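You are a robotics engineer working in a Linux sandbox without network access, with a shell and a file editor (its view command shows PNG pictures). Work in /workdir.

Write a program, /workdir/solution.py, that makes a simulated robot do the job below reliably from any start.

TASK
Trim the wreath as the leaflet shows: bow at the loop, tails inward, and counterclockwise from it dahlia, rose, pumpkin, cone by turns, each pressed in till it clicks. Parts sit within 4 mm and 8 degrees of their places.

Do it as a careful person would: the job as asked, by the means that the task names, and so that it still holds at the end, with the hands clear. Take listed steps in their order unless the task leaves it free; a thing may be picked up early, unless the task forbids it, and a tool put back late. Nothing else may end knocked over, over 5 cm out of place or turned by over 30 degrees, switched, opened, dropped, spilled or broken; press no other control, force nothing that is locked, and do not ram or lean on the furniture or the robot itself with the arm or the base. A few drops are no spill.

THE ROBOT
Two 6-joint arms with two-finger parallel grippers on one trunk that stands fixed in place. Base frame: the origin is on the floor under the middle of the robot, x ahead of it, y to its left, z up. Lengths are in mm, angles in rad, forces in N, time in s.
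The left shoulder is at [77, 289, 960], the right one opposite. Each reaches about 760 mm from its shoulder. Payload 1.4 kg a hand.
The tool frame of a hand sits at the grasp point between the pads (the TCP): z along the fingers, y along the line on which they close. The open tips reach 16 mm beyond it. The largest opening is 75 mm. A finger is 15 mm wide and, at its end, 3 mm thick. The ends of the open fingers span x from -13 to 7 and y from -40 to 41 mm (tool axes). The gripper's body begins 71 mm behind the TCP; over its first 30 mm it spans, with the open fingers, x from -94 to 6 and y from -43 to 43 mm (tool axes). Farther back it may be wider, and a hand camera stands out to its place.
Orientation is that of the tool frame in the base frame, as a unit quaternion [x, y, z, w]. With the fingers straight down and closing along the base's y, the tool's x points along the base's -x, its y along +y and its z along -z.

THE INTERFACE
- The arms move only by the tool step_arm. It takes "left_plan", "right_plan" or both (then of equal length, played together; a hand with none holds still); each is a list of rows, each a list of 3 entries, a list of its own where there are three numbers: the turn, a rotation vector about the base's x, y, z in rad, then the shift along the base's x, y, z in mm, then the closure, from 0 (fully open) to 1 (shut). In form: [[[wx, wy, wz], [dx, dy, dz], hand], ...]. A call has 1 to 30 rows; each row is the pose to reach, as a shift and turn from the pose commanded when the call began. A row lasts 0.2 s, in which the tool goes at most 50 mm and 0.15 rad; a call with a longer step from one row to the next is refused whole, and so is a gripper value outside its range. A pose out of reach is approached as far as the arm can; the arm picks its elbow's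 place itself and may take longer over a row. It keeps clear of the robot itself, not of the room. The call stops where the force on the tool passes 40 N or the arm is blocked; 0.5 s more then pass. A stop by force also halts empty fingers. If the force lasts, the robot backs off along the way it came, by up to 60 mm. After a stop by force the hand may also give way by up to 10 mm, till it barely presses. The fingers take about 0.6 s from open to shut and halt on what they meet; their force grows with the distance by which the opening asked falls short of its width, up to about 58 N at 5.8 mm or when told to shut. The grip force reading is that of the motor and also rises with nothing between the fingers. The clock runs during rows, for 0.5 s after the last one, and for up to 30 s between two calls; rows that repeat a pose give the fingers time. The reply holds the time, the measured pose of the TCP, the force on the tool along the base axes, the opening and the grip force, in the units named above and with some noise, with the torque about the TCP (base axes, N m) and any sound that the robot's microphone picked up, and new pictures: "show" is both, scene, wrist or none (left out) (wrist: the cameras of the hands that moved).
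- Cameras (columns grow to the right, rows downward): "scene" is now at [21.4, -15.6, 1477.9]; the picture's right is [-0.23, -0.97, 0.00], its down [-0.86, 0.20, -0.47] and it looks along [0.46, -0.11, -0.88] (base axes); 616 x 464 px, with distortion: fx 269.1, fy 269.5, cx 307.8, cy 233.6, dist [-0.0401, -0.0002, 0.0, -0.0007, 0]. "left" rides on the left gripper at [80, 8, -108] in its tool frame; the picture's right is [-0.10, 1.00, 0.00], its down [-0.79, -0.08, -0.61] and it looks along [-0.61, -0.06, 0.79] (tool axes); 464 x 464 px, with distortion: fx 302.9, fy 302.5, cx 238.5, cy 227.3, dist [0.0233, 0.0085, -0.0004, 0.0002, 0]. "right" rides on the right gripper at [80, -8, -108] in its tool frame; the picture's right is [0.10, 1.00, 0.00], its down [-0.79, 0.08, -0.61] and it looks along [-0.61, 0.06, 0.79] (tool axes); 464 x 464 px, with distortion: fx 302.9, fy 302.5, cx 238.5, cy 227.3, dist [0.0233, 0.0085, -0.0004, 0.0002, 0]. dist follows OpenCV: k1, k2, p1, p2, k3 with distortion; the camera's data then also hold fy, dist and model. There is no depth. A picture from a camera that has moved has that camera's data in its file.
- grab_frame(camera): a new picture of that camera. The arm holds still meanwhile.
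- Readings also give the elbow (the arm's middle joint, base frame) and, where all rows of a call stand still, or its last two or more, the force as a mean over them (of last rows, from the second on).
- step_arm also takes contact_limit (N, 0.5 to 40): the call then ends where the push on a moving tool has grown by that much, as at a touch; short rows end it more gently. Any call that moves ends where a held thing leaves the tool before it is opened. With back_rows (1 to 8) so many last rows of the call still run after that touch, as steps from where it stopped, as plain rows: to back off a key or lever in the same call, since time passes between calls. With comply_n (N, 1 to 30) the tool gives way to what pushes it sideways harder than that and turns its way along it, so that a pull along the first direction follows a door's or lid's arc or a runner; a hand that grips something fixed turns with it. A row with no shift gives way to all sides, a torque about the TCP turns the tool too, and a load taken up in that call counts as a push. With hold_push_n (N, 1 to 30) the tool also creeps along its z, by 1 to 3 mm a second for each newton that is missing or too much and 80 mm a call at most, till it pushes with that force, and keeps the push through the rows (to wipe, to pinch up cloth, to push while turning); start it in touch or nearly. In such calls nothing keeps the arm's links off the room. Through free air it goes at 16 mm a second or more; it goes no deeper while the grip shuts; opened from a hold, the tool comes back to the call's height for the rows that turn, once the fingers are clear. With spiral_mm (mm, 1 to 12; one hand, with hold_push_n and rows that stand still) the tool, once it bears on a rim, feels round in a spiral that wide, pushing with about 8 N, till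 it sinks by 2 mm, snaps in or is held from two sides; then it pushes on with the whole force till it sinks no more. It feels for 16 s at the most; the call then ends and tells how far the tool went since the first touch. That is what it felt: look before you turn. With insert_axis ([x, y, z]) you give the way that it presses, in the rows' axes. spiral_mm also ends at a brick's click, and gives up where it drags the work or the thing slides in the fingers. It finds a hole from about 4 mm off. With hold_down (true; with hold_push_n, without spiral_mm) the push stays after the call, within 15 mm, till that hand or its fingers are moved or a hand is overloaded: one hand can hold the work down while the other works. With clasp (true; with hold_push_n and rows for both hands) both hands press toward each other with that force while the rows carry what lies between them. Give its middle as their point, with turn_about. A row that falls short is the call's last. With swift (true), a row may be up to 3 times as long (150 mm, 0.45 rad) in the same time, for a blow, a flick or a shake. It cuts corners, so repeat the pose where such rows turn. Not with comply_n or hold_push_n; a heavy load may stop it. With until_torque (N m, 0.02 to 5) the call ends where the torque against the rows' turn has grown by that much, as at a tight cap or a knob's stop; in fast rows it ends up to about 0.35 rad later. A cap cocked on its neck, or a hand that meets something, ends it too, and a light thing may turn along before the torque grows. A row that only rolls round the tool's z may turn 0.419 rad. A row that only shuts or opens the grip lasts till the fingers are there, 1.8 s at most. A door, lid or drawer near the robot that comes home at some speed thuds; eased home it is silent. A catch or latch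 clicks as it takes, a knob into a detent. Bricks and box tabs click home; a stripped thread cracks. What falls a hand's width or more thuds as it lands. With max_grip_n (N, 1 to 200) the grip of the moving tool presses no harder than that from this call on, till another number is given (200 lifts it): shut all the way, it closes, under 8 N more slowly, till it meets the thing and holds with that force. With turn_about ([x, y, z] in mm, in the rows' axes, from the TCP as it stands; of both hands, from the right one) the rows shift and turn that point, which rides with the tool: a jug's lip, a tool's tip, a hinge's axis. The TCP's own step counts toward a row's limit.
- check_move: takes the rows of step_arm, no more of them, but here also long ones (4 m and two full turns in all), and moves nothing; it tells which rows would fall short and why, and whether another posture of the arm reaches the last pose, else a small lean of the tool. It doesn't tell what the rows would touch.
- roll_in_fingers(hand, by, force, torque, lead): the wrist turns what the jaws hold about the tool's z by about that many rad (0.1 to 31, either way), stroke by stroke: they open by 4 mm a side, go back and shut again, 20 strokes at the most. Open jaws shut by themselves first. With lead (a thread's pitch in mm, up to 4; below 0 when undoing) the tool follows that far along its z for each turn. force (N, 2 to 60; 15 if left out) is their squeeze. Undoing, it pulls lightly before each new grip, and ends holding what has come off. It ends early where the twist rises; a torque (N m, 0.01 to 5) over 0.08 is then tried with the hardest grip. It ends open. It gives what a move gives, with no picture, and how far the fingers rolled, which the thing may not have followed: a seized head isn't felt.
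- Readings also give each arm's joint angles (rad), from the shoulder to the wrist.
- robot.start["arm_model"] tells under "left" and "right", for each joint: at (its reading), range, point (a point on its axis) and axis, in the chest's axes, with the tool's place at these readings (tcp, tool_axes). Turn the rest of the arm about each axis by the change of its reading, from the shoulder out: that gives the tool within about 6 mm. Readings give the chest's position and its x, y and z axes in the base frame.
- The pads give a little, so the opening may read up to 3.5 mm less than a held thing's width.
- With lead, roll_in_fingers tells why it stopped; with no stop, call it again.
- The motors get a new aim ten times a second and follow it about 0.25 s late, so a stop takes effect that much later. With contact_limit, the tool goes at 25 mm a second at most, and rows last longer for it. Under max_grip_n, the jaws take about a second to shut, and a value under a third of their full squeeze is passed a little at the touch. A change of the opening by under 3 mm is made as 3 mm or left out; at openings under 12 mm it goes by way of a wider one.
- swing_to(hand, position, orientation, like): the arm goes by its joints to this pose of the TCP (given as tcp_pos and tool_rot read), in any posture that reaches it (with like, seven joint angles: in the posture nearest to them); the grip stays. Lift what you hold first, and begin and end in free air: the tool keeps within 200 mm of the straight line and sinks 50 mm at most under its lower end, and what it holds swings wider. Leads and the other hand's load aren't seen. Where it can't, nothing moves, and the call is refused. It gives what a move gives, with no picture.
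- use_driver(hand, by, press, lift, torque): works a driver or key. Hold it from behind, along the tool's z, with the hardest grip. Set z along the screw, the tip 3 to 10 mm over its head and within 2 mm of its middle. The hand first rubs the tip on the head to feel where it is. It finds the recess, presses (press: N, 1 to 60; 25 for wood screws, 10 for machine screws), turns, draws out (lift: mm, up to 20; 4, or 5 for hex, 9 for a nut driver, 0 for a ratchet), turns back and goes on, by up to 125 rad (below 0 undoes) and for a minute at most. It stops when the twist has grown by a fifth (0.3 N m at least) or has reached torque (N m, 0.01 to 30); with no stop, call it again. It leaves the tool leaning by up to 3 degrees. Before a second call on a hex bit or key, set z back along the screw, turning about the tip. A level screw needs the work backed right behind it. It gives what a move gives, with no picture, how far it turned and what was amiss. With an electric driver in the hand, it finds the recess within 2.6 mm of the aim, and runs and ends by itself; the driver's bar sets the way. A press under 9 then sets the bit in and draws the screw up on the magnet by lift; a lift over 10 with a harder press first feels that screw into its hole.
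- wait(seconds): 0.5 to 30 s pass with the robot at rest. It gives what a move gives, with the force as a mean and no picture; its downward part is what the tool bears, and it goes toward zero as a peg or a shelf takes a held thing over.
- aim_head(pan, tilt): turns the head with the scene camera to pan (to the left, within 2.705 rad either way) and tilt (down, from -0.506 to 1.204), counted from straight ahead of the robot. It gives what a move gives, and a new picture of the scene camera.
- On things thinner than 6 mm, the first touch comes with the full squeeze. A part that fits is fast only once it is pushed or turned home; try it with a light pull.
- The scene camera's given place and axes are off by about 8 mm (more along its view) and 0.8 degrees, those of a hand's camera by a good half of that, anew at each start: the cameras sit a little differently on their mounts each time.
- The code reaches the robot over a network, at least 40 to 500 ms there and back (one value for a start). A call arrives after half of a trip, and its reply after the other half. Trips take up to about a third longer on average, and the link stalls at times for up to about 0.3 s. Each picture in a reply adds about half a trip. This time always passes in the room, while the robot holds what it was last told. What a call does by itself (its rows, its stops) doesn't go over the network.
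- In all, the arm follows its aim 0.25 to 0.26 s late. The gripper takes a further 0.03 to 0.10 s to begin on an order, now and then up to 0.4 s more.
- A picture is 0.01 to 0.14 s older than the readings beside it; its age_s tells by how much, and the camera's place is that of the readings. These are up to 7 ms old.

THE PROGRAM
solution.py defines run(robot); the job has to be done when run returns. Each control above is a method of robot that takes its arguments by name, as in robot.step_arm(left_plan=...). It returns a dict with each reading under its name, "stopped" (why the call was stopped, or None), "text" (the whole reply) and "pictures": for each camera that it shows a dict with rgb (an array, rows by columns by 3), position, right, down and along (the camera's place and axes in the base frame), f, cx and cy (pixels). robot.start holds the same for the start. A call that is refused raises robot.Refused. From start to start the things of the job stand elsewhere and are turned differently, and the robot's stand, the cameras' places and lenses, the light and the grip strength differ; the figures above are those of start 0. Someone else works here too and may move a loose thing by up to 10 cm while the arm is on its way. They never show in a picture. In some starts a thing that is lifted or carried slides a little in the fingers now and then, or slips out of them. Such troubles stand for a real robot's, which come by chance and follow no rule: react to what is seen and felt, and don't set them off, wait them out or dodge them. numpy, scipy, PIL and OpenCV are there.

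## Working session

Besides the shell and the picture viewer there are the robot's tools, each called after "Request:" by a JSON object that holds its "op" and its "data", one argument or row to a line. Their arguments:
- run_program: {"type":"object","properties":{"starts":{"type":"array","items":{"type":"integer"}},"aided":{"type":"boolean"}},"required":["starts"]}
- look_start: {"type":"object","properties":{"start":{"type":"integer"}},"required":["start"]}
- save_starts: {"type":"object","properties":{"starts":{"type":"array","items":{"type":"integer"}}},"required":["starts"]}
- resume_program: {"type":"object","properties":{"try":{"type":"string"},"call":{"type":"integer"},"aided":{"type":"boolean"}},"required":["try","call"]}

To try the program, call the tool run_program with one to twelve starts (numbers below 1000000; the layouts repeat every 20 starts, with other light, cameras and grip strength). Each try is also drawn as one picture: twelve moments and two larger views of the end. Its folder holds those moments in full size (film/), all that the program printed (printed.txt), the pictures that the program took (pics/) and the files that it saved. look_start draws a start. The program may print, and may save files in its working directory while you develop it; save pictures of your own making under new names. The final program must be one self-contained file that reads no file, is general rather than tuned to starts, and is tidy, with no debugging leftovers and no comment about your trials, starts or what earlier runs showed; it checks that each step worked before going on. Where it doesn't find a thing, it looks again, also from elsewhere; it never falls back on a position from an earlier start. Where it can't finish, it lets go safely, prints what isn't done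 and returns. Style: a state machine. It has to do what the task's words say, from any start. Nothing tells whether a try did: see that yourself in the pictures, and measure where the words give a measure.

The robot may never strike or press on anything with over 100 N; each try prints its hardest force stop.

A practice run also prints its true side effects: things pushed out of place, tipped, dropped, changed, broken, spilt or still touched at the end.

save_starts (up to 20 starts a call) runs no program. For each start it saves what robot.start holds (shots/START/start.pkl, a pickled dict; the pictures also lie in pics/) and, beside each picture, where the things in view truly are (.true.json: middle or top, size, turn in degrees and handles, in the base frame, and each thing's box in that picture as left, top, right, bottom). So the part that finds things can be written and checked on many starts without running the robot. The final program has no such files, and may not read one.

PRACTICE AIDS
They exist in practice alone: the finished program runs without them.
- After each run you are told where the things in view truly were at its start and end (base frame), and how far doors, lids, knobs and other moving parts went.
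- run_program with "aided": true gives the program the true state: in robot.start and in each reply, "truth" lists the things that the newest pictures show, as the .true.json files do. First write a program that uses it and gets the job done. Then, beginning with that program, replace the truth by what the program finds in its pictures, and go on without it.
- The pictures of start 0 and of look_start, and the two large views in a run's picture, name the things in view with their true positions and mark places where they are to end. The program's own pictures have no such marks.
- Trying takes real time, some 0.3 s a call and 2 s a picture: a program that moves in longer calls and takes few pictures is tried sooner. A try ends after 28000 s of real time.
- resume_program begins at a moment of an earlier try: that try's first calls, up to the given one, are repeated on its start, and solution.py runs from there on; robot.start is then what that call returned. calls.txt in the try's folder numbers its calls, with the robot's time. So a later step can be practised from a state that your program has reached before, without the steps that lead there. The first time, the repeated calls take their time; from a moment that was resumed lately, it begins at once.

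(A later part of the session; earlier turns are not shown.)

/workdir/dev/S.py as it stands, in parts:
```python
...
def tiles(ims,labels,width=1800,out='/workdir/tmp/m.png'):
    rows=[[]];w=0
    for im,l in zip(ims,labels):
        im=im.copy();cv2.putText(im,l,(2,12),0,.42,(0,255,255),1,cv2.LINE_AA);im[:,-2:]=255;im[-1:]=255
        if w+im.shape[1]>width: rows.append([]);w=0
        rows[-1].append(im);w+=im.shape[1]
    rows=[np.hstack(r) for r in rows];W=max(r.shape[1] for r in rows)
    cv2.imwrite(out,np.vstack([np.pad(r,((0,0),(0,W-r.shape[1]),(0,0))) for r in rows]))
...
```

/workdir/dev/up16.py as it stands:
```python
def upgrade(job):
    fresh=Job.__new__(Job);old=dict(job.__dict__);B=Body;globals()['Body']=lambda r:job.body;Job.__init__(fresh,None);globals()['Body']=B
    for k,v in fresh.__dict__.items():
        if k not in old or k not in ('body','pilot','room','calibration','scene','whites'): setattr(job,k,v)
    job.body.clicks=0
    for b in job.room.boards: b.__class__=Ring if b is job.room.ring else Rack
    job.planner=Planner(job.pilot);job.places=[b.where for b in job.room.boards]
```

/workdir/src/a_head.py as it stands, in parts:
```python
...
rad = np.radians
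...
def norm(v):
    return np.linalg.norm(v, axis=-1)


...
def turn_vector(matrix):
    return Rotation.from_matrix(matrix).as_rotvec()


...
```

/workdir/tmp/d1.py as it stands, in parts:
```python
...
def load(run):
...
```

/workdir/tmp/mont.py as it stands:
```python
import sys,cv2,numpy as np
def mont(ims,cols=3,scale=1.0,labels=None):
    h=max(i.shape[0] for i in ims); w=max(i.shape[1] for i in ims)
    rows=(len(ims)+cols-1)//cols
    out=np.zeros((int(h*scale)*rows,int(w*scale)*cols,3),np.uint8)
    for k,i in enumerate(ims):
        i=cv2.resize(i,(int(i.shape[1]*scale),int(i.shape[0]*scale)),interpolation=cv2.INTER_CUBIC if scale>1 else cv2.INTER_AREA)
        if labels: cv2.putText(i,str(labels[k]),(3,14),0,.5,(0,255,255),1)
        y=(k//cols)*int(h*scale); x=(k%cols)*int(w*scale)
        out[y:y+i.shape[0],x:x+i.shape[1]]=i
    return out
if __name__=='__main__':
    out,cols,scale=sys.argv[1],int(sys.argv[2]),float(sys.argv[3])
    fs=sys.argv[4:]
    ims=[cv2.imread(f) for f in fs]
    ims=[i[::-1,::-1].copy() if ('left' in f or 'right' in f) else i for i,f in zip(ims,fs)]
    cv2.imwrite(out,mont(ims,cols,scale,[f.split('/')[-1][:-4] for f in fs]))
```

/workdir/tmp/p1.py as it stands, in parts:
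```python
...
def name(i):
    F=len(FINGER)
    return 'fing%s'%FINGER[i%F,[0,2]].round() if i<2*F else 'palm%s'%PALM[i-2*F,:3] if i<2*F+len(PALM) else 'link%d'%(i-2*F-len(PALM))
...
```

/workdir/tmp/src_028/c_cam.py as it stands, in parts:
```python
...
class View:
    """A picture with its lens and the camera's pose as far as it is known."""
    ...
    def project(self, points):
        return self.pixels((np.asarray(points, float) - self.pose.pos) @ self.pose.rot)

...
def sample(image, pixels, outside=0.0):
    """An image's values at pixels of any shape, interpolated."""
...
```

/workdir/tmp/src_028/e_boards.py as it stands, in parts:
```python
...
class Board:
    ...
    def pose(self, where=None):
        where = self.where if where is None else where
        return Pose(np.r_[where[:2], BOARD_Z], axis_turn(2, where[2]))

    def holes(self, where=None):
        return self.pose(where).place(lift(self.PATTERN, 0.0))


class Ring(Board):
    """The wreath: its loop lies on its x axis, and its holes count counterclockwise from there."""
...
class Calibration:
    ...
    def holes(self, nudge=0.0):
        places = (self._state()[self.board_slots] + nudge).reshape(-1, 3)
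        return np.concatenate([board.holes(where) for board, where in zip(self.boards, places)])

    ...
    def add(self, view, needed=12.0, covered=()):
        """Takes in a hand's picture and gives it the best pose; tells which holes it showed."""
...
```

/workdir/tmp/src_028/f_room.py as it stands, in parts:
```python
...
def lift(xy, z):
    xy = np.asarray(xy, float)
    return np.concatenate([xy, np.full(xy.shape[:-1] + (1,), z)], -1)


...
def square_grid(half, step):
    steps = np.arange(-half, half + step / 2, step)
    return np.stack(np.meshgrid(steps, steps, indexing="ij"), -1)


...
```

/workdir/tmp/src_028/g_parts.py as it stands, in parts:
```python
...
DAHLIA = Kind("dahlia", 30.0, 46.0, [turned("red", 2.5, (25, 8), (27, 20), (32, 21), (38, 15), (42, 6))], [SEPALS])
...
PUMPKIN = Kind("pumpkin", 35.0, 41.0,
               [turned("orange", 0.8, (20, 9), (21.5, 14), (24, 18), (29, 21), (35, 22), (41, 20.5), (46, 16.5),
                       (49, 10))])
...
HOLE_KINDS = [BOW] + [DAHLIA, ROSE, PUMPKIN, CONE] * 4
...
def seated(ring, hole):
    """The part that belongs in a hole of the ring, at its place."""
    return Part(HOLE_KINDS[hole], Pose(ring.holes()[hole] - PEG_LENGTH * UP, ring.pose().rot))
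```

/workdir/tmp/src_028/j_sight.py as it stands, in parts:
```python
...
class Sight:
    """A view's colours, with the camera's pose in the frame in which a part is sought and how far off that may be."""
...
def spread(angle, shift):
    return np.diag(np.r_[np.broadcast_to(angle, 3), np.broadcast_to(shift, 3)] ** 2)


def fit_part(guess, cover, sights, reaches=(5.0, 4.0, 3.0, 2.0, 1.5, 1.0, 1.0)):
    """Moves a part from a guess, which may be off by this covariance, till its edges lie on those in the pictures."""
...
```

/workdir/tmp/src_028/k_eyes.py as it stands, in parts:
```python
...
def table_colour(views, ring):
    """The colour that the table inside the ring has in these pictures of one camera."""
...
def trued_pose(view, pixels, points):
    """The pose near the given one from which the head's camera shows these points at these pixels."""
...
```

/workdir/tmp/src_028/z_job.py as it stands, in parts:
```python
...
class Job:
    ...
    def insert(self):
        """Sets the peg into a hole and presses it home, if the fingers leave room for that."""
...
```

Request:
{"op": "run_program", "data": {
  "starts": [120,121,126,128,130,134,137,138,123,129,133,136]
}}

```text
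start 120: the program ran to its end; ended at 2308 s after 1390 calls; force stops 0; side effects: none; picture: runs/028_start120/film.png
truly, at the start (base frame, mm): wreath ring middle [431.0, -80.0, 749.0], turned -90.0 degrees; dahlia pick middle [486.0, -563.0, 762.0], turned -58.0 degrees; rose pick middle [358.0, 236.0, 770.0], turned -90.0 degrees; pumpkin pick middle [435.0, -315.0, 776.0], turned -90.0 degrees; cone pick middle [276.0, 282.0, 759.0], turned -78.0 degrees; dahlia pick middle [506.0, 291.0, 762.0], turned -48.0 degrees; rose pick middle [518.0, 156.0, 770.0], turned -90.0 degrees; pumpkin pick middle [336.0, -483.0, 758.0], turned -30.0 degrees; cone pick middle [275.0, -315.0, 781.0], turned -90.0 degrees; dahlia pick middle [545.0, -470.0, 762.0], turned -161.0 degrees; rose pick middle [438.0, 156.0, 770.0], turned -90.0 degrees; pumpkin pick middle [217.0, 149.0, 758.0], turned 118.0 degrees; cone pick middle [599.0, 241.0, 760.0], turned -53.0 degrees; dahlia pick middle [226.0, -475.0, 762.0], turned 166.0 degrees; rose pick middle [358.0, 156.0, 770.0], turned -90.0 degrees; pumpkin pick middle [561.0, -269.0, 762.0], turned 54.0 degrees
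truly, at the end (base frame, mm): wreath ring middle [429.0, -86.0, 749.0], turned -91.0 degrees; dahlia pick middle [266.0, -107.0, 766.0], turned 143.0 degrees; rose pick middle [486.0, 2.0, 768.0], turned -169.0 degrees; pumpkin pick middle [314.0, -192.0, 774.0], turned -2.0 degrees; cone pick middle [508.0, -148.0, 779.0], turned -84.0 degrees; dahlia pick middle [360.0, 48.0, 766.0], turned 150.0 degrees; rose pick middle [332.0, 3.0, 768.0], turned 130.0 degrees; pumpkin pick middle [496.0, -197.0, 774.0], turned 149.0 degrees; cone pick middle [365.0, -195.0, 779.0], turned 167.0 degrees; dahlia pick middle [532.0, -16.0, 766.0], turned -87.0 degrees; rose pick middle [444.0, -194.0, 768.0], turned -12.0 degrees; pumpkin pick middle [458.0, 48.0, 774.0], turned 108.0 degrees; cone pick middle [409.0, 32.0, 779.0], turned -115.0 degrees; dahlia pick middle [405.0, -226.0, 766.0], turned 12.0 degrees; rose pick middle [305.0, -145.0, 768.0], turned 151.0 degrees; pumpkin pick middle [286.0, -13.0, 774.0], turned -96.0 degrees
Setback: the rose is no longer there.
17 of 17 parts have clicked home.

start 121: the program ran to its end; ended at 2341 s after 1379 calls; force stops 0; side effects: none; picture: runs/028_start121/film.png
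truly, at the start (base frame, mm): wreath ring middle [473.0, 35.0, 749.0], turned -91.0 degrees; dahlia pick middle [452.0, -461.0, 762.0], turned 33.0 degrees; rose pick middle [655.0, 252.0, 764.0], turned -177.0 degrees; pumpkin pick middle [684.0, -238.0, 758.0], turned -134.0 degrees; cone pick middle [261.0, 351.0, 760.0], turned -163.0 degrees; dahlia pick middle [448.0, 416.0, 762.0], turned 9.0 degrees; rose pick middle [568.0, 256.0, 770.0], turned -90.0 degrees; pumpkin pick middle [405.0, -215.0, 776.0], turned -90.0 degrees; cone pick middle [259.0, -227.0, 760.0], turned -134.0 degrees; dahlia pick middle [598.0, -282.0, 762.0], turned 96.0 degrees; pumpkin pick middle [271.0, 296.0, 758.0], turned 92.0 degrees; cone pick middle [731.0, 348.0, 760.0], turned -8.0 degrees; dahlia pick middle [280.0, -338.0, 762.0], turned -32.0 degrees; rose pick middle [408.0, 256.0, 770.0], turned -90.0 degrees; pumpkin pick middle [607.0, -393.0, 758.0], turned -148.0 degrees; ribbon bow middle [378.0, -345.0, 760.0], turned -159.0 degrees
truly, at the end (base frame, mm): wreath ring middle [464.0, 23.0, 749.0], turned -90.0 degrees; dahlia pick middle [440.0, -118.0, 766.0], turned 104.0 degrees; rose pick middle [371.0, 114.0, 768.0], turned -123.0 degrees; pumpkin pick middle [491.0, 157.0, 774.0], turned -104.0 degrees; cone pick middle [443.0, 142.0, 779.0], turned -173.0 degrees; dahlia pick middle [394.0, 155.0, 766.0], turned -139.0 degrees; rose pick middle [485.0, -89.0, 768.0], turned -131.0 degrees; pumpkin pick middle [351.0, -84.0, 774.0], turned -69.0 degrees; cone pick middle [327.0, 45.0, 779.0], turned 27.0 degrees; dahlia pick middle [564.0, 96.0, 766.0], turned 135.0 degrees; rose pick middle [519.0, 112.0, 768.0], turned 171.0 degrees; pumpkin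 pick middle [320.0, 95.0, 774.0], turned 108.0 degrees; cone pick middle [544.0, -38.0, 779.0], turned 176.0 degrees; dahlia pick middle [302.0, -1.0, 766.0], turned 173.0 degrees; rose pick middle [341.0, -37.0, 768.0], turned 172.0 degrees; pumpkin pick middle [532.0, -87.0, 774.0], turned 115.0 degrees
17 of 17 parts have clicked home.

start 126: the program ran to its end; ended at 2689 s after 1523 calls; force stops 0; side effects: none; picture: runs/028_start126/film.png
truly, at the start (base frame, mm): wreath ring middle [428.0, -5.0, 749.0], turned -90.0 degrees; dahlia pick middle [315.0, -380.0, 762.0], turned -55.0 degrees; rose pick middle [236.0, 207.0, 764.0], turned 172.0 degrees; pumpkin pick middle [529.0, -405.0, 758.0], turned 89.0 degrees; cone pick middle [277.0, 356.0, 760.0], turned 65.0 degrees; dahlia pick middle [505.0, 319.0, 762.0], turned -160.0 degrees; rose pick middle [684.0, 212.0, 764.0], turned 32.0 degrees; pumpkin pick middle [590.0, -263.0, 758.0], turned 135.0 degrees; cone pick middle [275.0, -265.0, 781.0], turned -90.0 degrees; rose pick middle [438.0, 206.0, 770.0], turned -90.0 degrees; pumpkin pick middle [389.0, 398.0, 758.0], turned 66.0 degrees; cone pick middle [587.0, 229.0, 760.0], turned -57.0 degrees; dahlia pick middle [222.0, -380.0, 762.0], turned -27.0 degrees; rose pick middle [358.0, 206.0, 770.0], turned -90.0 degrees; pumpkin pick middle [515.0, -265.0, 776.0], turned -90.0 degrees; cone pick middle [487.0, -495.0, 759.0], turned 93.0 degrees
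truly, at the end (base frame, mm): wreath ring middle [427.0, -3.0, 749.0], turned -90.0 degrees; dahlia pick middle [265.0, -28.0, 766.0], turned 151.0 degrees; rose pick middle [449.0, -114.0, 768.0], turned -115.0 degrees; pumpkin pick middle [496.0, -113.0, 774.0], turned 144.0 degrees; cone pick middle [290.0, 18.0, 779.0], turned 41.0 degrees; dahlia pick middle [358.0, 132.0, 766.0], turned 14.0 degrees; rose pick middle [330.0, 90.0, 768.0], turned -28.0 degrees; pumpkin pick middle [283.0, 68.0, 774.0], turned -161.0 degrees; cone pick middle [365.0, -113.0, 779.0], turned 158.0 degrees; dahlia pick middle [527.0, 71.0, 766.0], turned 115.0 degrees; rose pick middle [484.0, 87.0, 768.0], turned -141.0 degrees; pumpkin pick middle [453.0, 131.0, 774.0], turned 44.0 degrees; cone pick middle [508.0, -63.0, 779.0], turned 66.0 degrees; dahlia pick middle [403.0, -144.0, 766.0], turned 110.0 degrees; rose pick middle [305.0, -58.0, 768.0], turned -51.0 degrees; pumpkin pick middle [314.0, -111.0, 774.0], turned 0.0 degrees
17 of 17 parts have clicked home.

start 128: the program ran to its end; ended at 2596 s after 1606 calls; force stops 0; side effects: none; picture: runs/028_start128/film.png
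truly, at the start (base frame, mm): wreath ring middle [498.0, -66.0, 749.0], turned -87.0 degrees; dahlia pick middle [274.0, -294.0, 762.0], turned -12.0 degrees; rose pick middle [437.0, 309.0, 764.0], turned 147.0 degrees; pumpkin pick middle [485.0, -315.0, 776.0], turned -90.0 degrees; cone pick middle [305.0, 302.0, 759.0], turned 71.0 degrees; dahlia pick middle [571.0, 278.0, 753.0], turned -75.0 degrees; rose pick middle [644.0, 179.0, 764.0], turned 54.0 degrees; pumpkin pick middle [405.0, -315.0, 776.0], turned -90.0 degrees; cone pick middle [365.0, -484.0, 760.0], turned 23.0 degrees; dahlia pick middle [485.0, -442.0, 754.0], turned 81.0 degrees; rose pick middle [488.0, 156.0, 770.0], turned -90.0 degrees; pumpkin pick middle [325.0, 155.0, 776.0], turned -90.0 degrees; cone pick middle [709.0, 228.0, 760.0], turned -96.0 degrees; dahlia pick middle [276.0, -393.0, 762.0], turned -40.0 degrees; rose pick middle [408.0, 156.0, 770.0], turned -90.0 degrees; pumpkin pick middle [602.0, -260.0, 762.0], turned 114.0 degrees
truly, at the end (base frame, mm): wreath ring middle [489.0, -64.0, 749.0], turned -87.0 degrees; dahlia pick middle [474.0, -206.0, 766.0], turned 63.0 degrees; rose pick middle [535.0, 30.0, 768.0], turned 56.0 degrees; pumpkin pick middle [564.0, -171.0, 774.0], turned -95.0 degrees; cone pick middle [351.0, -51.0, 779.0], turned 70.0 degrees; dahlia pick middle [412.0, 63.0, 766.0], turned -127.0 degrees; rose pick middle [388.0, 23.0, 768.0], turned -43.0 degrees; pumpkin pick middle [382.0, -179.0, 774.0], turned -6.0 degrees; cone pick middle [572.0, -121.0, 779.0], turned -132.0 degrees; dahlia pick middle [585.0, 13.0, 766.0], turned -177.0 degrees; rose pick middle [516.0, -176.0, 768.0], turned -135.0 degrees; pumpkin pick middle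 [508.0, 71.0, 774.0], turned -65.0 degrees; cone pick middle [461.0, 52.0, 779.0], turned 66.0 degrees; dahlia pick middle [331.0, -99.0, 766.0], turned -92.0 degrees; rose pick middle [371.0, -132.0, 768.0], turned -178.0 degrees; pumpkin pick middle [341.0, -2.0, 774.0], turned -159.0 degrees
Setback: the rose is no longer there.
Setback: the pumpkin has slid in the fingers.
Setback: the cone didn't find its hole.
17 of 17 parts have clicked home.

start 130: the program ran to its end; ended at 2414 s after 1393 calls; force stops 0; side effects: none; picture: runs/028_start130/film.png
truly, at the start (base frame, mm): wreath ring middle [506.0, -42.0, 749.0], turned -88.0 degrees; dahlia pick middle [576.0, -512.0, 762.0], turned 57.0 degrees; rose pick middle [322.0, 365.0, 764.0], turned -105.0 degrees; pumpkin pick middle [461.0, -464.0, 758.0], turned -178.0 degrees; cone pick middle [401.0, 374.0, 759.0], turned 113.0 degrees; dahlia pick middle [555.0, 333.0, 753.0], turned -51.0 degrees; rose pick middle [336.0, 278.0, 764.0], turned -111.0 degrees; pumpkin pick middle [455.0, -265.0, 776.0], turned -90.0 degrees; cone pick middle [375.0, -265.0, 781.0], turned -90.0 degrees; dahlia pick middle [383.0, -458.0, 762.0], turned -130.0 degrees; rose pick middle [538.0, 206.0, 770.0], turned -90.0 degrees; pumpkin pick middle [321.0, 198.0, 762.0], turned 122.0 degrees; cone pick middle [615.0, 285.0, 781.0], turned -90.0 degrees; dahlia pick middle [329.0, -355.0, 762.0], turned 1.0 degrees; rose pick middle [710.0, 293.0, 764.0], turned 159.0 degrees; pumpkin pick middle [656.0, -452.0, 758.0], turned -127.0 degrees
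truly, at the end (base frame, mm): wreath ring middle [497.0, -41.0, 749.0], turned -89.0 degrees; dahlia pick middle [476.0, -183.0, 766.0], turned 123.0 degrees; rose pick middle [396.0, 47.0, 768.0], turned 59.0 degrees; pumpkin pick middle [568.0, -150.0, 774.0], turned 180.0 degrees; cone pick middle [579.0, -101.0, 779.0], turned 99.0 degrees; dahlia pick middle [425.0, 89.0, 766.0], turned -132.0 degrees; rose pick middle [551.0, 48.0, 768.0], turned -178.0 degrees; pumpkin pick middle [386.0, -151.0, 774.0], turned -8.0 degrees; cone pick middle [437.0, -153.0, 779.0], turned -71.0 degrees; dahlia pick middle [599.0, 34.0, 766.0], turned -28.0 degrees; rose pick middle [377.0, -104.0, 768.0], turned -161.0 degrees; pumpkin pick middle [521.0, 93.0, 774.0], turned -120.0 degrees; cone pick middle [360.0, -23.0, 779.0], turned 169.0 degrees; dahlia pick middle [336.0, -67.0, 766.0], turned 73.0 degrees; rose pick middle [518.0, -155.0, 768.0], turned 166.0 degrees; pumpkin pick middle [352.0, 27.0, 774.0], turned 75.0 degrees
17 of 17 parts have clicked home.

start 134: the program ran to its end; ended at 2447 s after 1381 calls; force stops 0; side effects: none; picture: runs/028_start134/film.png
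truly, at the start (base frame, mm): wreath ring middle [434.0, 60.0, 749.0], turned -89.0 degrees; dahlia pick middle [250.0, -315.0, 762.0], turned 89.0 degrees; rose pick middle [571.0, 466.0, 764.0], turned -76.0 degrees; pumpkin pick middle [435.0, -165.0, 776.0], turned -90.0 degrees; cone pick middle [253.0, 461.0, 760.0], turned 85.0 degrees; rose pick middle [607.0, 326.0, 764.0], turned 79.0 degrees; pumpkin pick middle [223.0, -278.0, 762.0], turned -91.0 degrees; cone pick middle [275.0, -165.0, 781.0], turned -90.0 degrees; dahlia pick middle [545.0, -295.0, 762.0], turned -118.0 degrees; rose pick middle [438.0, 306.0, 770.0], turned -90.0 degrees; pumpkin pick middle [209.0, 277.0, 758.0], turned -112.0 degrees; cone pick middle [515.0, 385.0, 781.0], turned -90.0 degrees; dahlia pick middle [620.0, -151.0, 762.0], turned 91.0 degrees; rose pick middle [342.0, 432.0, 764.0], turned 0.0 degrees; pumpkin pick middle [430.0, -425.0, 758.0], turned -72.0 degrees; cone pick middle [346.0, -297.0, 762.0], turned -63.0 degrees
truly, at the end (base frame, mm): wreath ring middle [433.0, 60.0, 749.0], turned -89.0 degrees; dahlia pick middle [413.0, -84.0, 766.0], turned -97.0 degrees; rose pick middle [335.0, 145.0, 768.0], turned 157.0 degrees; pumpkin pick middle [321.0, -50.0, 774.0], turned -64.0 degrees; cone pick middle [296.0, 79.0, 779.0], turned 35.0 degrees; dahlia pick middle [362.0, 192.0, 766.0], turned -43.0 degrees; rose pick middle [482.0, 152.0, 768.0], turned 61.0 degrees; pumpkin pick middle [457.0, 194.0, 774.0], turned -32.0 degrees; cone pick middle [372.0, -51.0, 779.0], turned 137.0 degrees; dahlia pick middle [272.0, 35.0, 766.0], turned 48.0 degrees; rose pick middle [311.0, -3.0, 768.0], turned 162.0 degrees; pumpkin pick middle [288.0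, 129.0, 774.0], turned 44.0 degrees; cone pick middle [409.0, 177.0, 779.0], turned -121.0 degrees; dahlia pick middle [532.0, 135.0, 766.0], turned 107.0 degrees; rose pick middle [455.0, -50.0, 768.0], turned -93.0 degrees; pumpkin pick middle [503.0, -50.0, 774.0], turned -130.0 degrees
17 of 17 parts have clicked home.

start 137: the program ran to its end; ended at 2295 s after 1304 calls; force stops 0; side effects: none; picture: runs/028_start137/film.png
truly, at the start (base frame, mm): wreath ring middle [444.0, 20.0, 749.0], turned -94.0 degrees; dahlia pick middle [356.0, -296.0, 768.0], turned -90.0 degrees; rose pick middle [317.0, 407.0, 764.0], turned -17.0 degrees; pumpkin pick middle [580.0, -327.0, 762.0], turned -21.0 degrees; cone pick middle [235.0, 404.0, 759.0], turned 58.0 degrees; dahlia pick middle [436.0, 334.0, 768.0], turned -90.0 degrees; rose pick middle [509.0, 378.0, 764.0], turned -86.0 degrees; pumpkin pick middle [355.0, -215.0, 776.0], turned -90.0 degrees; cone pick middle [275.0, -215.0, 781.0], turned -90.0 degrees; dahlia pick middle [261.0, -422.0, 762.0], turned -73.0 degrees; rose pick middle [405.0, 412.0, 764.0], turned -25.0 degrees; pumpkin pick middle [242.0, 252.0, 770.0], turned 101.0 degrees; cone pick middle [586.0, 249.0, 760.0], turned -157.0 degrees; dahlia pick middle [232.0, -315.0, 762.0], turned -113.0 degrees; rose pick middle [696.0, 293.0, 764.0], turned -10.0 degrees; pumpkin pick middle [594.0, -236.0, 758.0], turned -132.0 degrees
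truly, at the end (base frame, mm): wreath ring middle [442.0, 20.0, 749.0], turned -95.0 degrees; dahlia pick middle [550.0, 83.0, 766.0], turned -110.0 degrees; rose pick middle [454.0, -93.0, 768.0], turned -120.0 degrees; pumpkin pick middle [305.0, 103.0, 774.0], turned 155.0 degrees; cone pick middle [430.0, 140.0, 779.0], turned 133.0 degrees; dahlia pick middle [383.0, 157.0, 766.0], turned -145.0 degrees; rose pick middle [313.0, -31.0, 768.0], turned 128.0 degrees; pumpkin pick middle [321.0, -78.0, 774.0], turned 0.0 degrees; cone pick middle [371.0, -85.0, 779.0], turned 143.0 degrees; dahlia pick middle [278.0, 10.0, 766.0], turned 128.0 degrees; rose pick middle [507.0, 107.0, 768.0], turned -111.0 degrees; pumpkin pick middle [479.0, 152.0, 774.0], turned 129.0 degrees; cone pick middle [307.0, 52.0, 779.0], turned -157.0 degrees; dahlia pick middle [407.0, -121.0, 766.0], turned -151.0 degrees; rose pick middle [356.0, 118.0, 768.0], turned -109.0 degrees; pumpkin pick middle [501.0, -95.0, 774.0], turned 132.0 degrees
Setback: the cone is no longer there.
17 of 17 parts have clicked home.

start 138: the program ran to its end; ended at 2688 s after 1546 calls; force stops 0; side effects: none; picture: runs/028_start138/film.png
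truly, at the start (base frame, mm): wreath ring middle [491.0, 62.0, 749.0], turned -87.0 degrees; dahlia pick middle [406.0, -246.0, 768.0], turned -90.0 degrees; rose pick middle [408.0, 386.0, 770.0], turned -90.0 degrees; pumpkin pick middle [562.0, -107.0, 758.0], turned 44.0 degrees; cone pick middle [254.0, 379.0, 760.0], turned 176.0 degrees; dahlia pick middle [448.0, 466.0, 762.0], turned 84.0 degrees; rose pick middle [661.0, 301.0, 764.0], turned 60.0 degrees; pumpkin pick middle [434.0, -297.0, 762.0], turned 133.0 degrees; cone pick middle [307.0, -337.0, 760.0], turned 60.0 degrees; dahlia pick middle [725.0, -226.0, 762.0], turned 147.0 degrees; rose pick middle [488.0, 306.0, 770.0], turned -90.0 degrees; pumpkin pick middle [272.0, 321.0, 762.0], turned 123.0 degrees; cone pick middle [562.0, 461.0, 759.0], turned 84.0 degrees; dahlia pick middle [276.0, -252.0, 762.0], turned 157.0 degrees; pumpkin pick middle [669.0, -212.0, 758.0], turned -97.0 degrees; cone pick middle [361.0, -377.0, 760.0], turned -176.0 degrees
truly, at the end (base frame, mm): wreath ring middle [489.0, 59.0, 749.0], turned -87.0 degrees; dahlia pick middle [587.0, 139.0, 766.0], turned 12.0 degrees; rose pick middle [371.0, -10.0, 768.0], turned 178.0 degrees; pumpkin pick middle [383.0, -56.0, 774.0], turned -106.0 degrees; cone pick middle [460.0, 175.0, 779.0], turned 128.0 degrees; dahlia pick middle [411.0, 189.0, 766.0], turned 42.0 degrees; rose pick middle [388.0, 146.0, 768.0], turned -51.0 degrees; pumpkin pick middle [507.0, 194.0, 774.0], turned -108.0 degrees; cone pick middle [573.0, 3.0, 779.0], turned -145.0 degrees; dahlia pick middle [331.0, 24.0, 766.0], turned -119.0 degrees; rose pick middle [516.0, -53.0, 768.0], turned -152.0 degrees; pumpkin pick middle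 [341.0, 121.0, 774.0], turned 4.0 degrees; cone pick middle [351.0, 71.0, 779.0], turned 166.0 degrees; dahlia pick middle [474.0, -83.0, 766.0], turned 76.0 degrees; rose pick middle [535.0, 152.0, 768.0], turned 89.0 degrees; pumpkin pick middle [564.0, -47.0, 774.0], turned 9.0 degrees
Setback: the bow didn't find its hole.
17 of 17 parts have clicked home.

start 123: the program ran to its end; ended at 2534 s after 1466 calls; force stops 0; side effects: none; picture: runs/028_start123/film.png
truly, at the start (base frame, mm): wreath ring middle [431.0, 20.0, 749.0], turned -90.0 degrees; dahlia pick middle [343.0, -342.0, 754.0], turned 83.0 degrees; rose pick middle [317.0, 412.0, 751.0], turned -111.0 degrees; cone pick middle [210.0, 319.0, 760.0], turned -146.0 degrees; dahlia pick middle [569.0, 294.0, 762.0], turned 12.0 degrees; rose pick middle [427.0, 416.0, 764.0], turned 178.0 degrees; pumpkin pick middle [343.0, -153.0, 762.0], turned 131.0 degrees; cone pick middle [275.0, -215.0, 781.0], turned -90.0 degrees; dahlia pick middle [564.0, -220.0, 752.0], turned -65.0 degrees; rose pick middle [438.0, 256.0, 770.0], turned -90.0 degrees; pumpkin pick middle [211.0, 262.0, 762.0], turned 103.0 degrees; cone pick middle [557.0, 412.0, 759.0], turned 16.0 degrees; dahlia pick middle [253.0, -389.0, 762.0], turned 53.0 degrees; rose pick middle [358.0, 256.0, 770.0], turned -90.0 degrees; cone pick middle [435.0, -295.0, 781.0], turned -90.0 degrees; ribbon bow middle [366.0, -425.0, 753.0], turned -27.0 degrees
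truly, at the end (base frame, mm): wreath ring middle [429.0, 23.0, 749.0], turned -89.0 degrees; dahlia pick middle [270.0, -6.0, 766.0], turned -96.0 degrees; rose pick middle [334.0, 111.0, 768.0], turned -117.0 degrees; pumpkin pick middle [318.0, -87.0, 774.0], turned -156.0 degrees; cone pick middle [292.0, 41.0, 779.0], turned 126.0 degrees; dahlia pick middle [357.0, 156.0, 766.0], turned 50.0 degrees; rose pick middle [447.0, -91.0, 768.0], turned 116.0 degrees; pumpkin pick middle [453.0, 157.0, 774.0], turned 71.0 degrees; cone pick middle [510.0, -37.0, 779.0], turned -135.0 degrees; dahlia pick middle [528.0, 97.0, 766.0], turned 155.0 degrees; rose pick middle [484.0, 114.0, 768.0], turned -143.0 degrees; pumpkin pick middle [500.0, -86.0, 774.0], turned 63.0 degrees; cone pick middle [405.0, 140.0, 779.0], turned 127.0 degrees; dahlia pick middle [409.0, -121.0, 766.0], turned -152.0 degrees; rose pick middle [308.0, -41.0, 768.0], turned 167.0 degrees; pumpkin pick middle [284.0, 91.0, 774.0], turned -90.0 degrees
Setback: no bow is where one seemed to be.
17 of 17 parts have clicked home.

start 129: the program ran to its end; ended at 2199 s after 1355 calls; force stops 0; side effects: none; picture: runs/028_start129/film.png
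truly, at the start (base frame, mm): wreath ring middle [508.0, -20.0, 749.0], turned -92.0 degrees; dahlia pick middle [456.0, -346.0, 768.0], turned -90.0 degrees; rose pick middle [329.0, 198.0, 764.0], turned -11.0 degrees; cone pick middle [375.0, 285.0, 781.0], turned -90.0 degrees; dahlia pick middle [536.0, 284.0, 768.0], turned -90.0 degrees; rose pick middle [618.0, 206.0, 770.0], turned -90.0 degrees; pumpkin pick middle [516.0, -222.0, 759.0], turned -108.0 degrees; cone pick middle [387.0, -459.0, 760.0], turned 165.0 degrees; rose pick middle [445.0, 362.0, 764.0], turned 35.0 degrees; pumpkin pick middle [376.0, 366.0, 758.0], turned 58.0 degrees; cone pick middle [615.0, 285.0, 781.0], turned -90.0 degrees; dahlia pick middle [321.0, -350.0, 762.0], turned 82.0 degrees; rose pick middle [752.0, 221.0, 764.0], turned -97.0 degrees; pumpkin pick middle [690.0, -205.0, 758.0], turned 76.0 degrees; cone pick middle [536.0, -387.0, 768.0], turned 54.0 degrees; ribbon bow middle [580.0, -490.0, 760.0], turned -164.0 degrees
truly, at the end (base frame, mm): wreath ring middle [506.0, -21.0, 749.0], turned -91.0 degrees; dahlia pick middle [610.0, 51.0, 766.0], turned 3.0 degrees; rose pick middle [524.0, -130.0, 768.0], turned -64.0 degrees; pumpkin pick middle [364.0, 53.0, 774.0], turned -166.0 degrees; cone pick middle [487.0, 98.0, 779.0], turned -132.0 degrees; dahlia pick middle [440.0, 113.0, 766.0], turned -98.0 degrees; rose pick middle [385.0, -77.0, 768.0], turned -131.0 degrees; pumpkin pick middle [391.0, -126.0, 774.0], turned -102.0 degrees; cone pick middle [441.0, -130.0, 779.0], turned 82.0 degrees; dahlia pick middle [346.0, -43.0, 766.0], turned -96.0 degrees; rose pick middle [414.0, 73.0, 768.0], turned -86.0 degrees; pumpkin pick middle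 [535.0, 113.0, 774.0], turned 88.0 degrees; cone pick middle [369.0, 3.0, 779.0], turned 171.0 degrees; dahlia pick middle [479.0, -163.0, 766.0], turned 155.0 degrees; rose pick middle [563.0, 72.0, 768.0], turned -56.0 degrees; pumpkin pick middle [572.0, -133.0, 774.0], turned -57.0 degrees
Setback: the pumpkin has slid in the fingers.
17 of 17 parts have clicked home.

start 133: the program ran to its end; ended at 2360 s after 1464 calls; force stops 0; side effects: none; picture: runs/028_start133/film.png
truly, at the start (base frame, mm): wreath ring middle [531.0, -30.0, 749.0], turned -90.0 degrees; dahlia pick middle [534.0, -381.0, 762.0], turned 63.0 degrees; rose pick middle [336.0, 280.0, 764.0], turned 167.0 degrees; pumpkin pick middle [679.0, -481.0, 758.0], turned -83.0 degrees; cone pick middle [389.0, 349.0, 760.0], turned -64.0 degrees; dahlia pick middle [536.0, 284.0, 768.0], turned -90.0 degrees; rose pick middle [666.0, 194.0, 764.0], turned -18.0 degrees; pumpkin pick middle [435.0, -431.0, 758.0], turned 102.0 degrees; cone pick middle [375.0, -265.0, 781.0], turned -90.0 degrees; dahlia pick middle [696.0, -310.0, 762.0], turned -140.0 degrees; rose pick middle [746.0, 263.0, 764.0], turned 129.0 degrees; pumpkin pick middle [450.0, 353.0, 758.0], turned -159.0 degrees; cone pick middle [606.0, 329.0, 763.0], turned 112.0 degrees; dahlia pick middle [376.0, -346.0, 768.0], turned -90.0 degrees; rose pick middle [458.0, 206.0, 770.0], turned -90.0 degrees; pumpkin pick middle [573.0, -214.0, 758.0], turned 18.0 degrees
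truly, at the end (base frame, mm): wreath ring middle [526.0, -30.0, 749.0], turned -89.0 degrees; dahlia pick middle [505.0, -172.0, 766.0], turned 138.0 degrees; rose pick middle [543.0, -141.0, 768.0], turned 72.0 degrees; pumpkin pick middle [416.0, -141.0, 774.0], turned -105.0 degrees; cone pick middle [388.0, -13.0, 779.0], turned 121.0 degrees; dahlia pick middle [624.0, 44.0, 766.0], turned -155.0 degrees; rose pick middle [430.0, 58.0, 768.0], turned -106.0 degrees; pumpkin pick middle [380.0, 37.0, 774.0], turned 165.0 degrees; cone pick middle [466.0, -142.0, 779.0], turned 179.0 degrees; dahlia pick middle [365.0, -60.0, 766.0], turned -154.0 degrees; rose pick middle [574.0, 61.0, 768.0], turned 93.0 degrees; pumpkin pick middle [549.0, 105.0, 774.0], turned 78.0 degrees; cone pick middle [607.0, -89.0, 779.0], turned 124.0 degrees; dahlia pick middle [453.0, 100.0, 766.0], turned -107.0 degrees; rose pick middle [406.0, -94.0, 768.0], turned -161.0 degrees; pumpkin pick middle [597.0, -138.0, 774.0], turned -42.0 degrees
Setback: the cone didn't find its hole.
17 of 17 parts have clicked home.

start 136: the program ran to its end; ended at 3523 s after 2046 calls; force stops 1, the hardest at 40 N; side effects: none; picture: runs/028_start136/film.png
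truly, at the start (base frame, mm): wreath ring middle [537.0, 66.0, 749.0], turned -93.0 degrees; dahlia pick middle [456.0, -246.0, 768.0], turned -90.0 degrees; rose pick middle [442.0, 471.0, 764.0], turned 45.0 degrees; pumpkin pick middle [717.0, -150.0, 758.0], turned 97.0 degrees; cone pick middle [302.0, 430.0, 761.0], turned 115.0 degrees; rose pick middle [695.0, 327.0, 764.0], turned 47.0 degrees; pumpkin pick middle [350.0, -357.0, 758.0], turned 130.0 degrees; cone pick middle [375.0, -165.0, 781.0], turned -90.0 degrees; dahlia pick middle [683.0, -266.0, 762.0], turned 94.0 degrees; rose pick middle [538.0, 306.0, 770.0], turned -90.0 degrees; pumpkin pick middle [533.0, 448.0, 758.0], turned -69.0 degrees; dahlia pick middle [376.0, -246.0, 768.0], turned -90.0 degrees; rose pick middle [458.0, 306.0, 770.0], turned -90.0 degrees; pumpkin pick middle [540.0, -395.0, 758.0], turned 102.0 degrees; ribbon bow middle [498.0, -335.0, 760.0], turned 21.0 degrees
truly, at the end (base frame, mm): wreath ring middle [510.0, 44.0, 749.0], turned -98.0 degrees; dahlia pick middle [622.0, 102.0, 766.0], turned -32.0 degrees; rose pick middle [425.0, 150.0, 768.0], turned 18.0 degrees; pumpkin pick middle [562.0, -75.0, 774.0], turned 113.0 degrees; cone pick middle [377.0, 84.0, 779.0], turned 41.0 degrees; dahlia pick middle [458.0, 187.0, 766.0], turned 115.0 degrees; rose pick middle [508.0, -68.0, 768.0], turned 53.0 degrees; pumpkin pick middle [555.0, 173.0, 774.0], turned -151.0 degrees; cone pick middle [432.0, -56.0, 779.0], turned -84.0 degrees; dahlia pick middle [466.0, -92.0, 766.0], turned 72.0 degrees; rose pick middle [579.0, 125.0, 768.0], turned -144.0 degrees; pumpkin pick middle [378.0, 135.0, 774.0], turned 136.0 degrees; cone pick middle [505.0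, 164.0, 779.0], turned -89.0 degrees; dahlia pick middle [347.0, 45.0, 766.0], turned 59.0 degrees; rose pick middle [380.0, 1.0, 768.0], turned 162.0 degrees; pumpkin pick middle [383.0, -46.0, 774.0], turned -102.0 degrees
Setback: the right hand was stopped at the ring.
Setback: the fingers missed the rose.
Setback: the fingers missed the rose.
Setback: the pumpkin didn't find its hole.
Setback: the pumpkin didn't find its hole.
Setback: the pumpkin didn't find its hole.
Setback: the bow didn't find its hole.
17 of 17 parts have clicked home.
```

```bash
cd /workdir && cmp solution.py tmp/final_028.py && echo same; ls runs/028_start136; ls runs/028_start136/pics | tail -5; ls runs/028_start136/pics | wc -l; head -c 1500 runs/028_start136/calls.txt; echo; cat runs/028_start136/printed.txt | head -20; ls runs/028_start136/film
```

```text
same
calls.txt
film
film.png
pics
printed.txt
solution.py
973_left.png
992_scene.json
992_scene.png
997_right.json
997_right.png
434
1 3.4 s step_arm
2 7.1 s step_arm
3 8.4 s aim_head
4 16.1 s step_arm
5 17.2 s wait
6 18.4 s wait
7 18.6 s grab_frame
8 22.1 s step_arm
9 23.2 s wait
10 24.4 s wait
11 24.6 s grab_frame
12 27.3 s step_arm
13 28.5 s wait
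14 29.7 s wait
15 29.9 s grab_frame
16 35.2 s step_arm
17 36.4 s wait
18 37.6 s wait
19 38.8 s wait
20 39.0 s grab_frame
21 42.1 s step_arm
22 43.3 s wait
23 44.5 s wait
24 44.6 s grab_frame
25 48.5 s step_arm
26 49.7 s wait
27 50.9 s wait
28 51.1 s grab_frame
29 53.9 s step_arm
30 55.1 s wait
31 56.3 s wait
32 56.5 s grab_frame
33 61.4 s step_arm
34 62.5 s wait
35 63.7 s wait
36 63.9 s grab_frame
37 69.0 s step_arm
38 70.2 s wait
39 71.4 s wait
40 71.6 s grab_frame
41 76.1 s step_arm
42 77.3 s wait
43 81.7 s step_arm
44 82.9 s wait
45 84.0 s wait
46 85.2 s wait
47 85.4 s grab_frame
48 88.4 s step_arm
49 89.5 s wait
50 90.8 s wait
51 91.0 s grab_frame
52 96.2 s step_arm
53 97.4 s wait
54 98.6 s wait
55 98.8 s grab_frame
56 102.3 s step_arm
57 103.5 s wait
58 104.7 s wait
59 104.9 s grab_frame
60 108.1 s step_arm
61 109.3 s wait
62 110.5 s wait
63 111.7 s wait
64 113.2 s step_arm
65 114.4 s wait
66 115.6 s wait
67 116.8 s wait
68 117.0 s grab_frame
69 120.9 s step_arm
70 122.0 s wait
71 123.2 s wait
72 124.8 s step_arm
73 126.0 s wait
74 127.2 s wait
75 127.3 s grab_frame
76 129.8 s step_arm
77 131.0 s wait
78 132.2 s wait
79 132.4 s grab_frame
80 135.7 s step_arm
81 136.8 s wait
82 138.1 s wait
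83 138.2 s grab_frame
84 142.7 s step_arm
85 143.9 s wait
86 145.1 
Setback: the right hand was stopped at the ring.
Setback: the fingers missed the rose.
Setback: the fingers missed the rose.
Setback: the pumpkin didn't find its hole.
Setback: the pumpkin didn't find its hole.
Setback: the pumpkin didn't find its hole.
Setback: the bow didn't find its hole.
17 of 17 parts have clicked home.
00_0s.png
01_102s.png
02_360s.png
03_629s.png
04_888s.png
05_1219s.png
06_1667s.png
07_1990s.png
08_2291s.png
09_2571s.png
10_3289s.png
11_3523s.png
```

View /workdir/runs/028_start136/film.png

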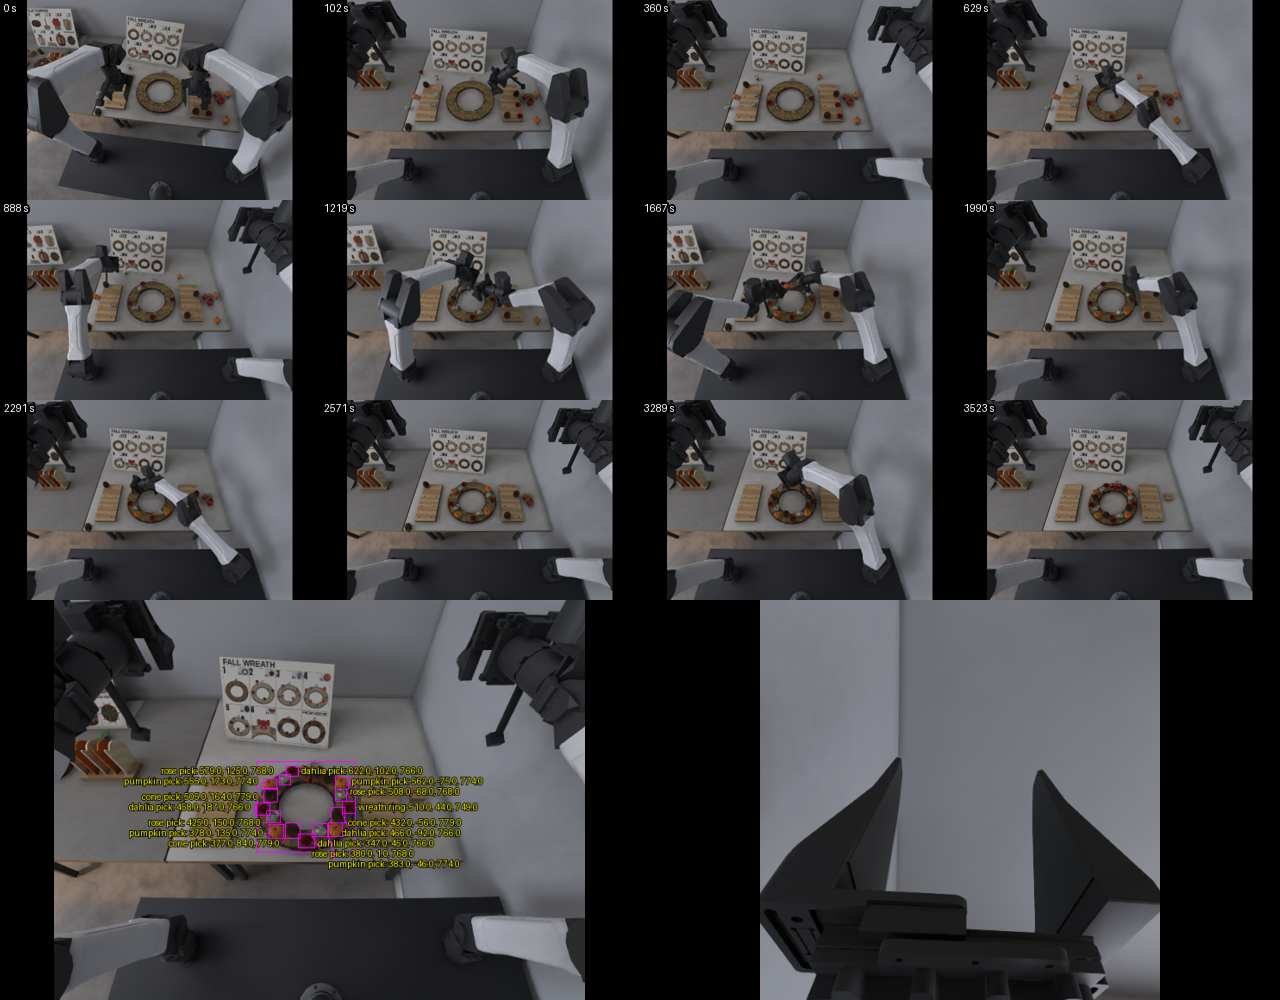

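```bash
cd /workdir && cat > tmp/end028.txt <<'E'
120|431 -80|429 -86 -91|d 266 -107 766;r 486 2 768;p 314 -192 774;c 508 -148 779;d 360 48 766;r 332 3 768;p 496 -197 774;c 365 -195 779;d 532 -16 766;r 444 -194 768;p 458 48 774;c 409 32 779;d 405 -226 766;r 305 -145 768;p 286 -13 774
121|473 35|464 23 -90|d 440 -118 766;r 371 114 768;p 491 157 774;c 443 142 779;d 394 155 766;r 485 -89 768;p 351 -84 774;c 327 45 779;d 564 96 766;r 519 112 768;p 320 95 774;c 544 -38 779;d 302 -1 766;r 341 -37 768;p 532 -87 774
126|428 -5|427 -3 -90|d 265 -28 766;r 449 -114 768;p 496 -113 774;c 290 18 779;d 358 132 766;r 330 90 768;p 283 68 774;c 365 -113 779;d 527 71 766;r 484 87 768;p 453 131 774;c 508 -63 779;d 403 -144 766;r 305 -58 768;p 314 -111 774
128|498 -66|489 -64 -87|d 474 -206 766;r 535 30 768;p 564 -171 774;c 351 -51 779;d 412 63 766;r 388 23 768;p 382 -179 774;c 572 -121 779;d 585 13 766;r 516 -176 768;p 508 71 774;c 461 52 779;d 331 -99 766;r 371 -132 768;p 341 -2 774
130|506 -42|497 -41 -89|d 476 -183 766;r 396 47 768;p 568 -150 774;c 579 -101 779;d 425 89 766;r 551 48 768;p 386 -151 774;c 437 -153 779;d 599 34 766;r 377 -104 768;p 521 93 774;c 360 -23 779;d 336 -67 766;r 518 -155 768;p 352 27 774
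134|434 60|433 60 -89|d 413 -84 766;r 335 145 768;p 321 -50 774;c 296 79 779;d 362 192 766;r 482 152 768;p 457 194 774;c 372 -51 779;d 272 35 766;r 311 -3 768;p 288 129 774;c 409 177 779;d 532 135 766;r 455 -50 768;p 503 -50 774
137|444 20|442 20 -95|d 550 83 766;r 454 -93 768;p 305 103 774;c 430 140 779;d 383 157 766;r 313 -31 768;p 321 -78 774;c 371 -85 779;d 278 10 766;r 507 107 768;p 479 152 774;c 307 52 779;d 407 -121 766;r 356 118 768;p 501 -95 774
138|491 62|489 59 -87|d 587 139 766;r 371 -10 768;p 383 -56 774;c 460 175 779;d 411 189 766;r 388 146 768;p 507 194 774;c 573 3 779;d 331 24 766;r 516 -53 768;p 341 121 774;c 351 71 779;d 474 -83 766;r 535 152 768;p 564 -47 774
123|431 20|429 23 -89|d 270 -6 766;r 334 111 768;p 318 -87 774;c 292 41 779;d 357 156 766;r 447 -91 768;p 453 157 774;c 510 -37 779;d 528 97 766;r 484 114 768;p 500 -86 774;c 405 140 779;d 409 -121 766;r 308 -41 768;p 284 91 774
129|508 -20|506 -21 -91|d 610 51 766;r 524 -130 768;p 364 53 774;c 487 98 779;d 440 113 766;r 385 -77 768;p 391 -126 774;c 441 -130 779;d 346 -43 766;r 414 73 768;p 535 113 774;c 369 3 779;d 479 -163 766;r 563 72 768;p 572 -133 774
133|531 -30|526 -30 -89|d 505 -172 766;r 543 -141 768;p 416 -141 774;c 388 -13 779;d 624 44 766;r 430 58 768;p 380 37 774;c 466 -142 779;d 365 -60 766;r 574 61 768;p 549 105 774;c 607 -89 779;d 453 100 766;r 406 -94 768;p 597 -138 774
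136|537 66|510 44 -98|d 622 102 766;r 425 150 768;p 562 -75 774;c 377 84 779;d 458 187 766;r 508 -68 768;p 555 173 774;c 432 -56 779;d 466 -92 766;r 579 125 768;p 378 135 774;c 505 164 779;d 347 45 766;r 380 1 768;p 383 -46 774
E
cat > tmp/check.py <<'E'
"check.py PREFIX: end states of unaided runs, from the told truth (tmp/endPREFIX.txt) and the last head picture"
import sys,json;sys.path.insert(0,'/workdir/dev')
from S import *
pre=sys.argv[1];ims=[];lab=[];Z=dict(d=766,r=768,p=774,c=779)
for line in open('/workdir/tmp/end%s.txt'%pre):
    n,a,b,parts=line.strip().split('|');a=np.array(a.split(),float);b=np.array(b.split(),float);yaw=rad(b[2]+90)
    ring=Ring(np.r_[b[:2]-21*np.array([np.cos(yaw),np.sin(yaw)]),yaw]);H=ring.holes();err=[];used=set();ok=True
    for p in parts.split(';'):
        k,*xyz=p.split();xyz=np.array(xyz,float);h=norm(H[:,:2]-xyz[:2]).argmin();used.add(int(h))
        ok&=HOLE_KINDS[h].name[0]==k and xyz[2]==Z[k];err.append(norm(H[h,:2]-xyz[:2]))
    d='/workdir/runs/%s_start%s/pics/'%(pre,n);last=max(int(f.split('_')[0]) for f in os.listdir(d) if f.endswith('scene.png'))
    f=[x for x in os.listdir(d) if x.endswith('scene.png') and int(x.split('_')[0])==last][0]
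    J=json.load(open(d+f[:-3]+'json'));J=J.get('camera',J) if isinstance(J.get('camera'),dict) else J
    J['rgb']=cv2.imread(d+f)[...,::-1];v=View('scene',J)
    white=table_colour([v],ring);s=Sight(v,white)
    # head camera pose from the true ring: its pumpkins and dahlias
    px,pts=[],[]
    for h in range(1,17):
        if HOLE_KINDS[h] in (PUMPKIN,DAHLIA):
            fit=fit_part(seated(ring,h),spread(.001,[10,10,.1]),[s],(12,8,5,3,2,1));px.append(v.project(fit.part.middle));pts.append(seated(ring,h).middle)
    px,pts=np.array(px),np.array(pts);good=norm(px-v.project(pts)-np.median(px-v.project(pts),0))<3.5
    v.pose=trued_pose(v,px[good],pts[good]);s=Sight(v,white);p=seated(ring,0)
    fit=fit_part(p,spread([.01,.01,.2],[4,4,.5]),[s])
    print(n,'right kinds and seated heights',ok,'worst xy %.1f'%max(err),'ring moved %.0f'%norm(b[:2]-a),'unlisted holes',sorted(set(range(17))-used),'| bow turn %.1f deg, off %.1f mm'%(np.degrees(turn_vector(fit.part.pose.rot@p.pose.rot.T)[2]),norm(fit.part.middle-p.middle)))
    g=ring.where[:2]-square_grid(215.,1.1);im=sample(s.image,v.project(lift(g,772.)))
    ims.append((255*np.clip(im[...,::-1]/1.3,0,1)**.7).astype(np.uint8));lab.append(n)
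tiles(ims,lab,1600)
E
python3 tmp/check.py 028
```

```text
120 right kinds and seated heights True worst xy 3.8 ring moved 6 unlisted holes [0, 8] | bow turn -0.3 deg, off 0.8 mm
121 right kinds and seated heights True worst xy 4.5 ring moved 15 unlisted holes [0, 12] | bow turn -1.0 deg, off 2.3 mm
126 right kinds and seated heights True worst xy 4.1 ring moved 2 unlisted holes [0, 4] | bow turn -10.5 deg, off 5.5 mm
128 right kinds and seated heights True worst xy 3.7 ring moved 9 unlisted holes [0, 12] | bow turn -0.1 deg, off 4.5 mm
130 right kinds and seated heights True worst xy 4.1 ring moved 9 unlisted holes [0, 4] | bow turn 1.4 deg, off 1.5 mm
134 right kinds and seated heights True worst xy 3.4 ring moved 1 unlisted holes [0, 16] | bow turn 0.5 deg, off 1.0 mm
137 right kinds and seated heights True worst xy 3.9 ring moved 2 unlisted holes [0, 16] | bow turn -0.0 deg, off 0.6 mm
138 right kinds and seated heights True worst xy 4.5 ring moved 4 unlisted holes [0, 12] | bow turn -1.0 deg, off 7.9 mm
123 right kinds and seated heights True worst xy 3.9 ring moved 4 unlisted holes [0, 12] | bow turn -1.6 deg, off 0.3 mm
129 right kinds and seated heights True worst xy 4.5 ring moved 2 unlisted holes [0, 16] | bow turn 0.7 deg, off 1.7 mm
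133 right kinds and seated heights True worst xy 4.1 ring moved 5 unlisted holes [0, 4] | bow turn 0.8 deg, off 1.1 mm
136 right kinds and seated heights True worst xy 4.3 ring moved 35 unlisted holes [0, 16] | bow turn 0.2 deg, off 1.2 mm
```

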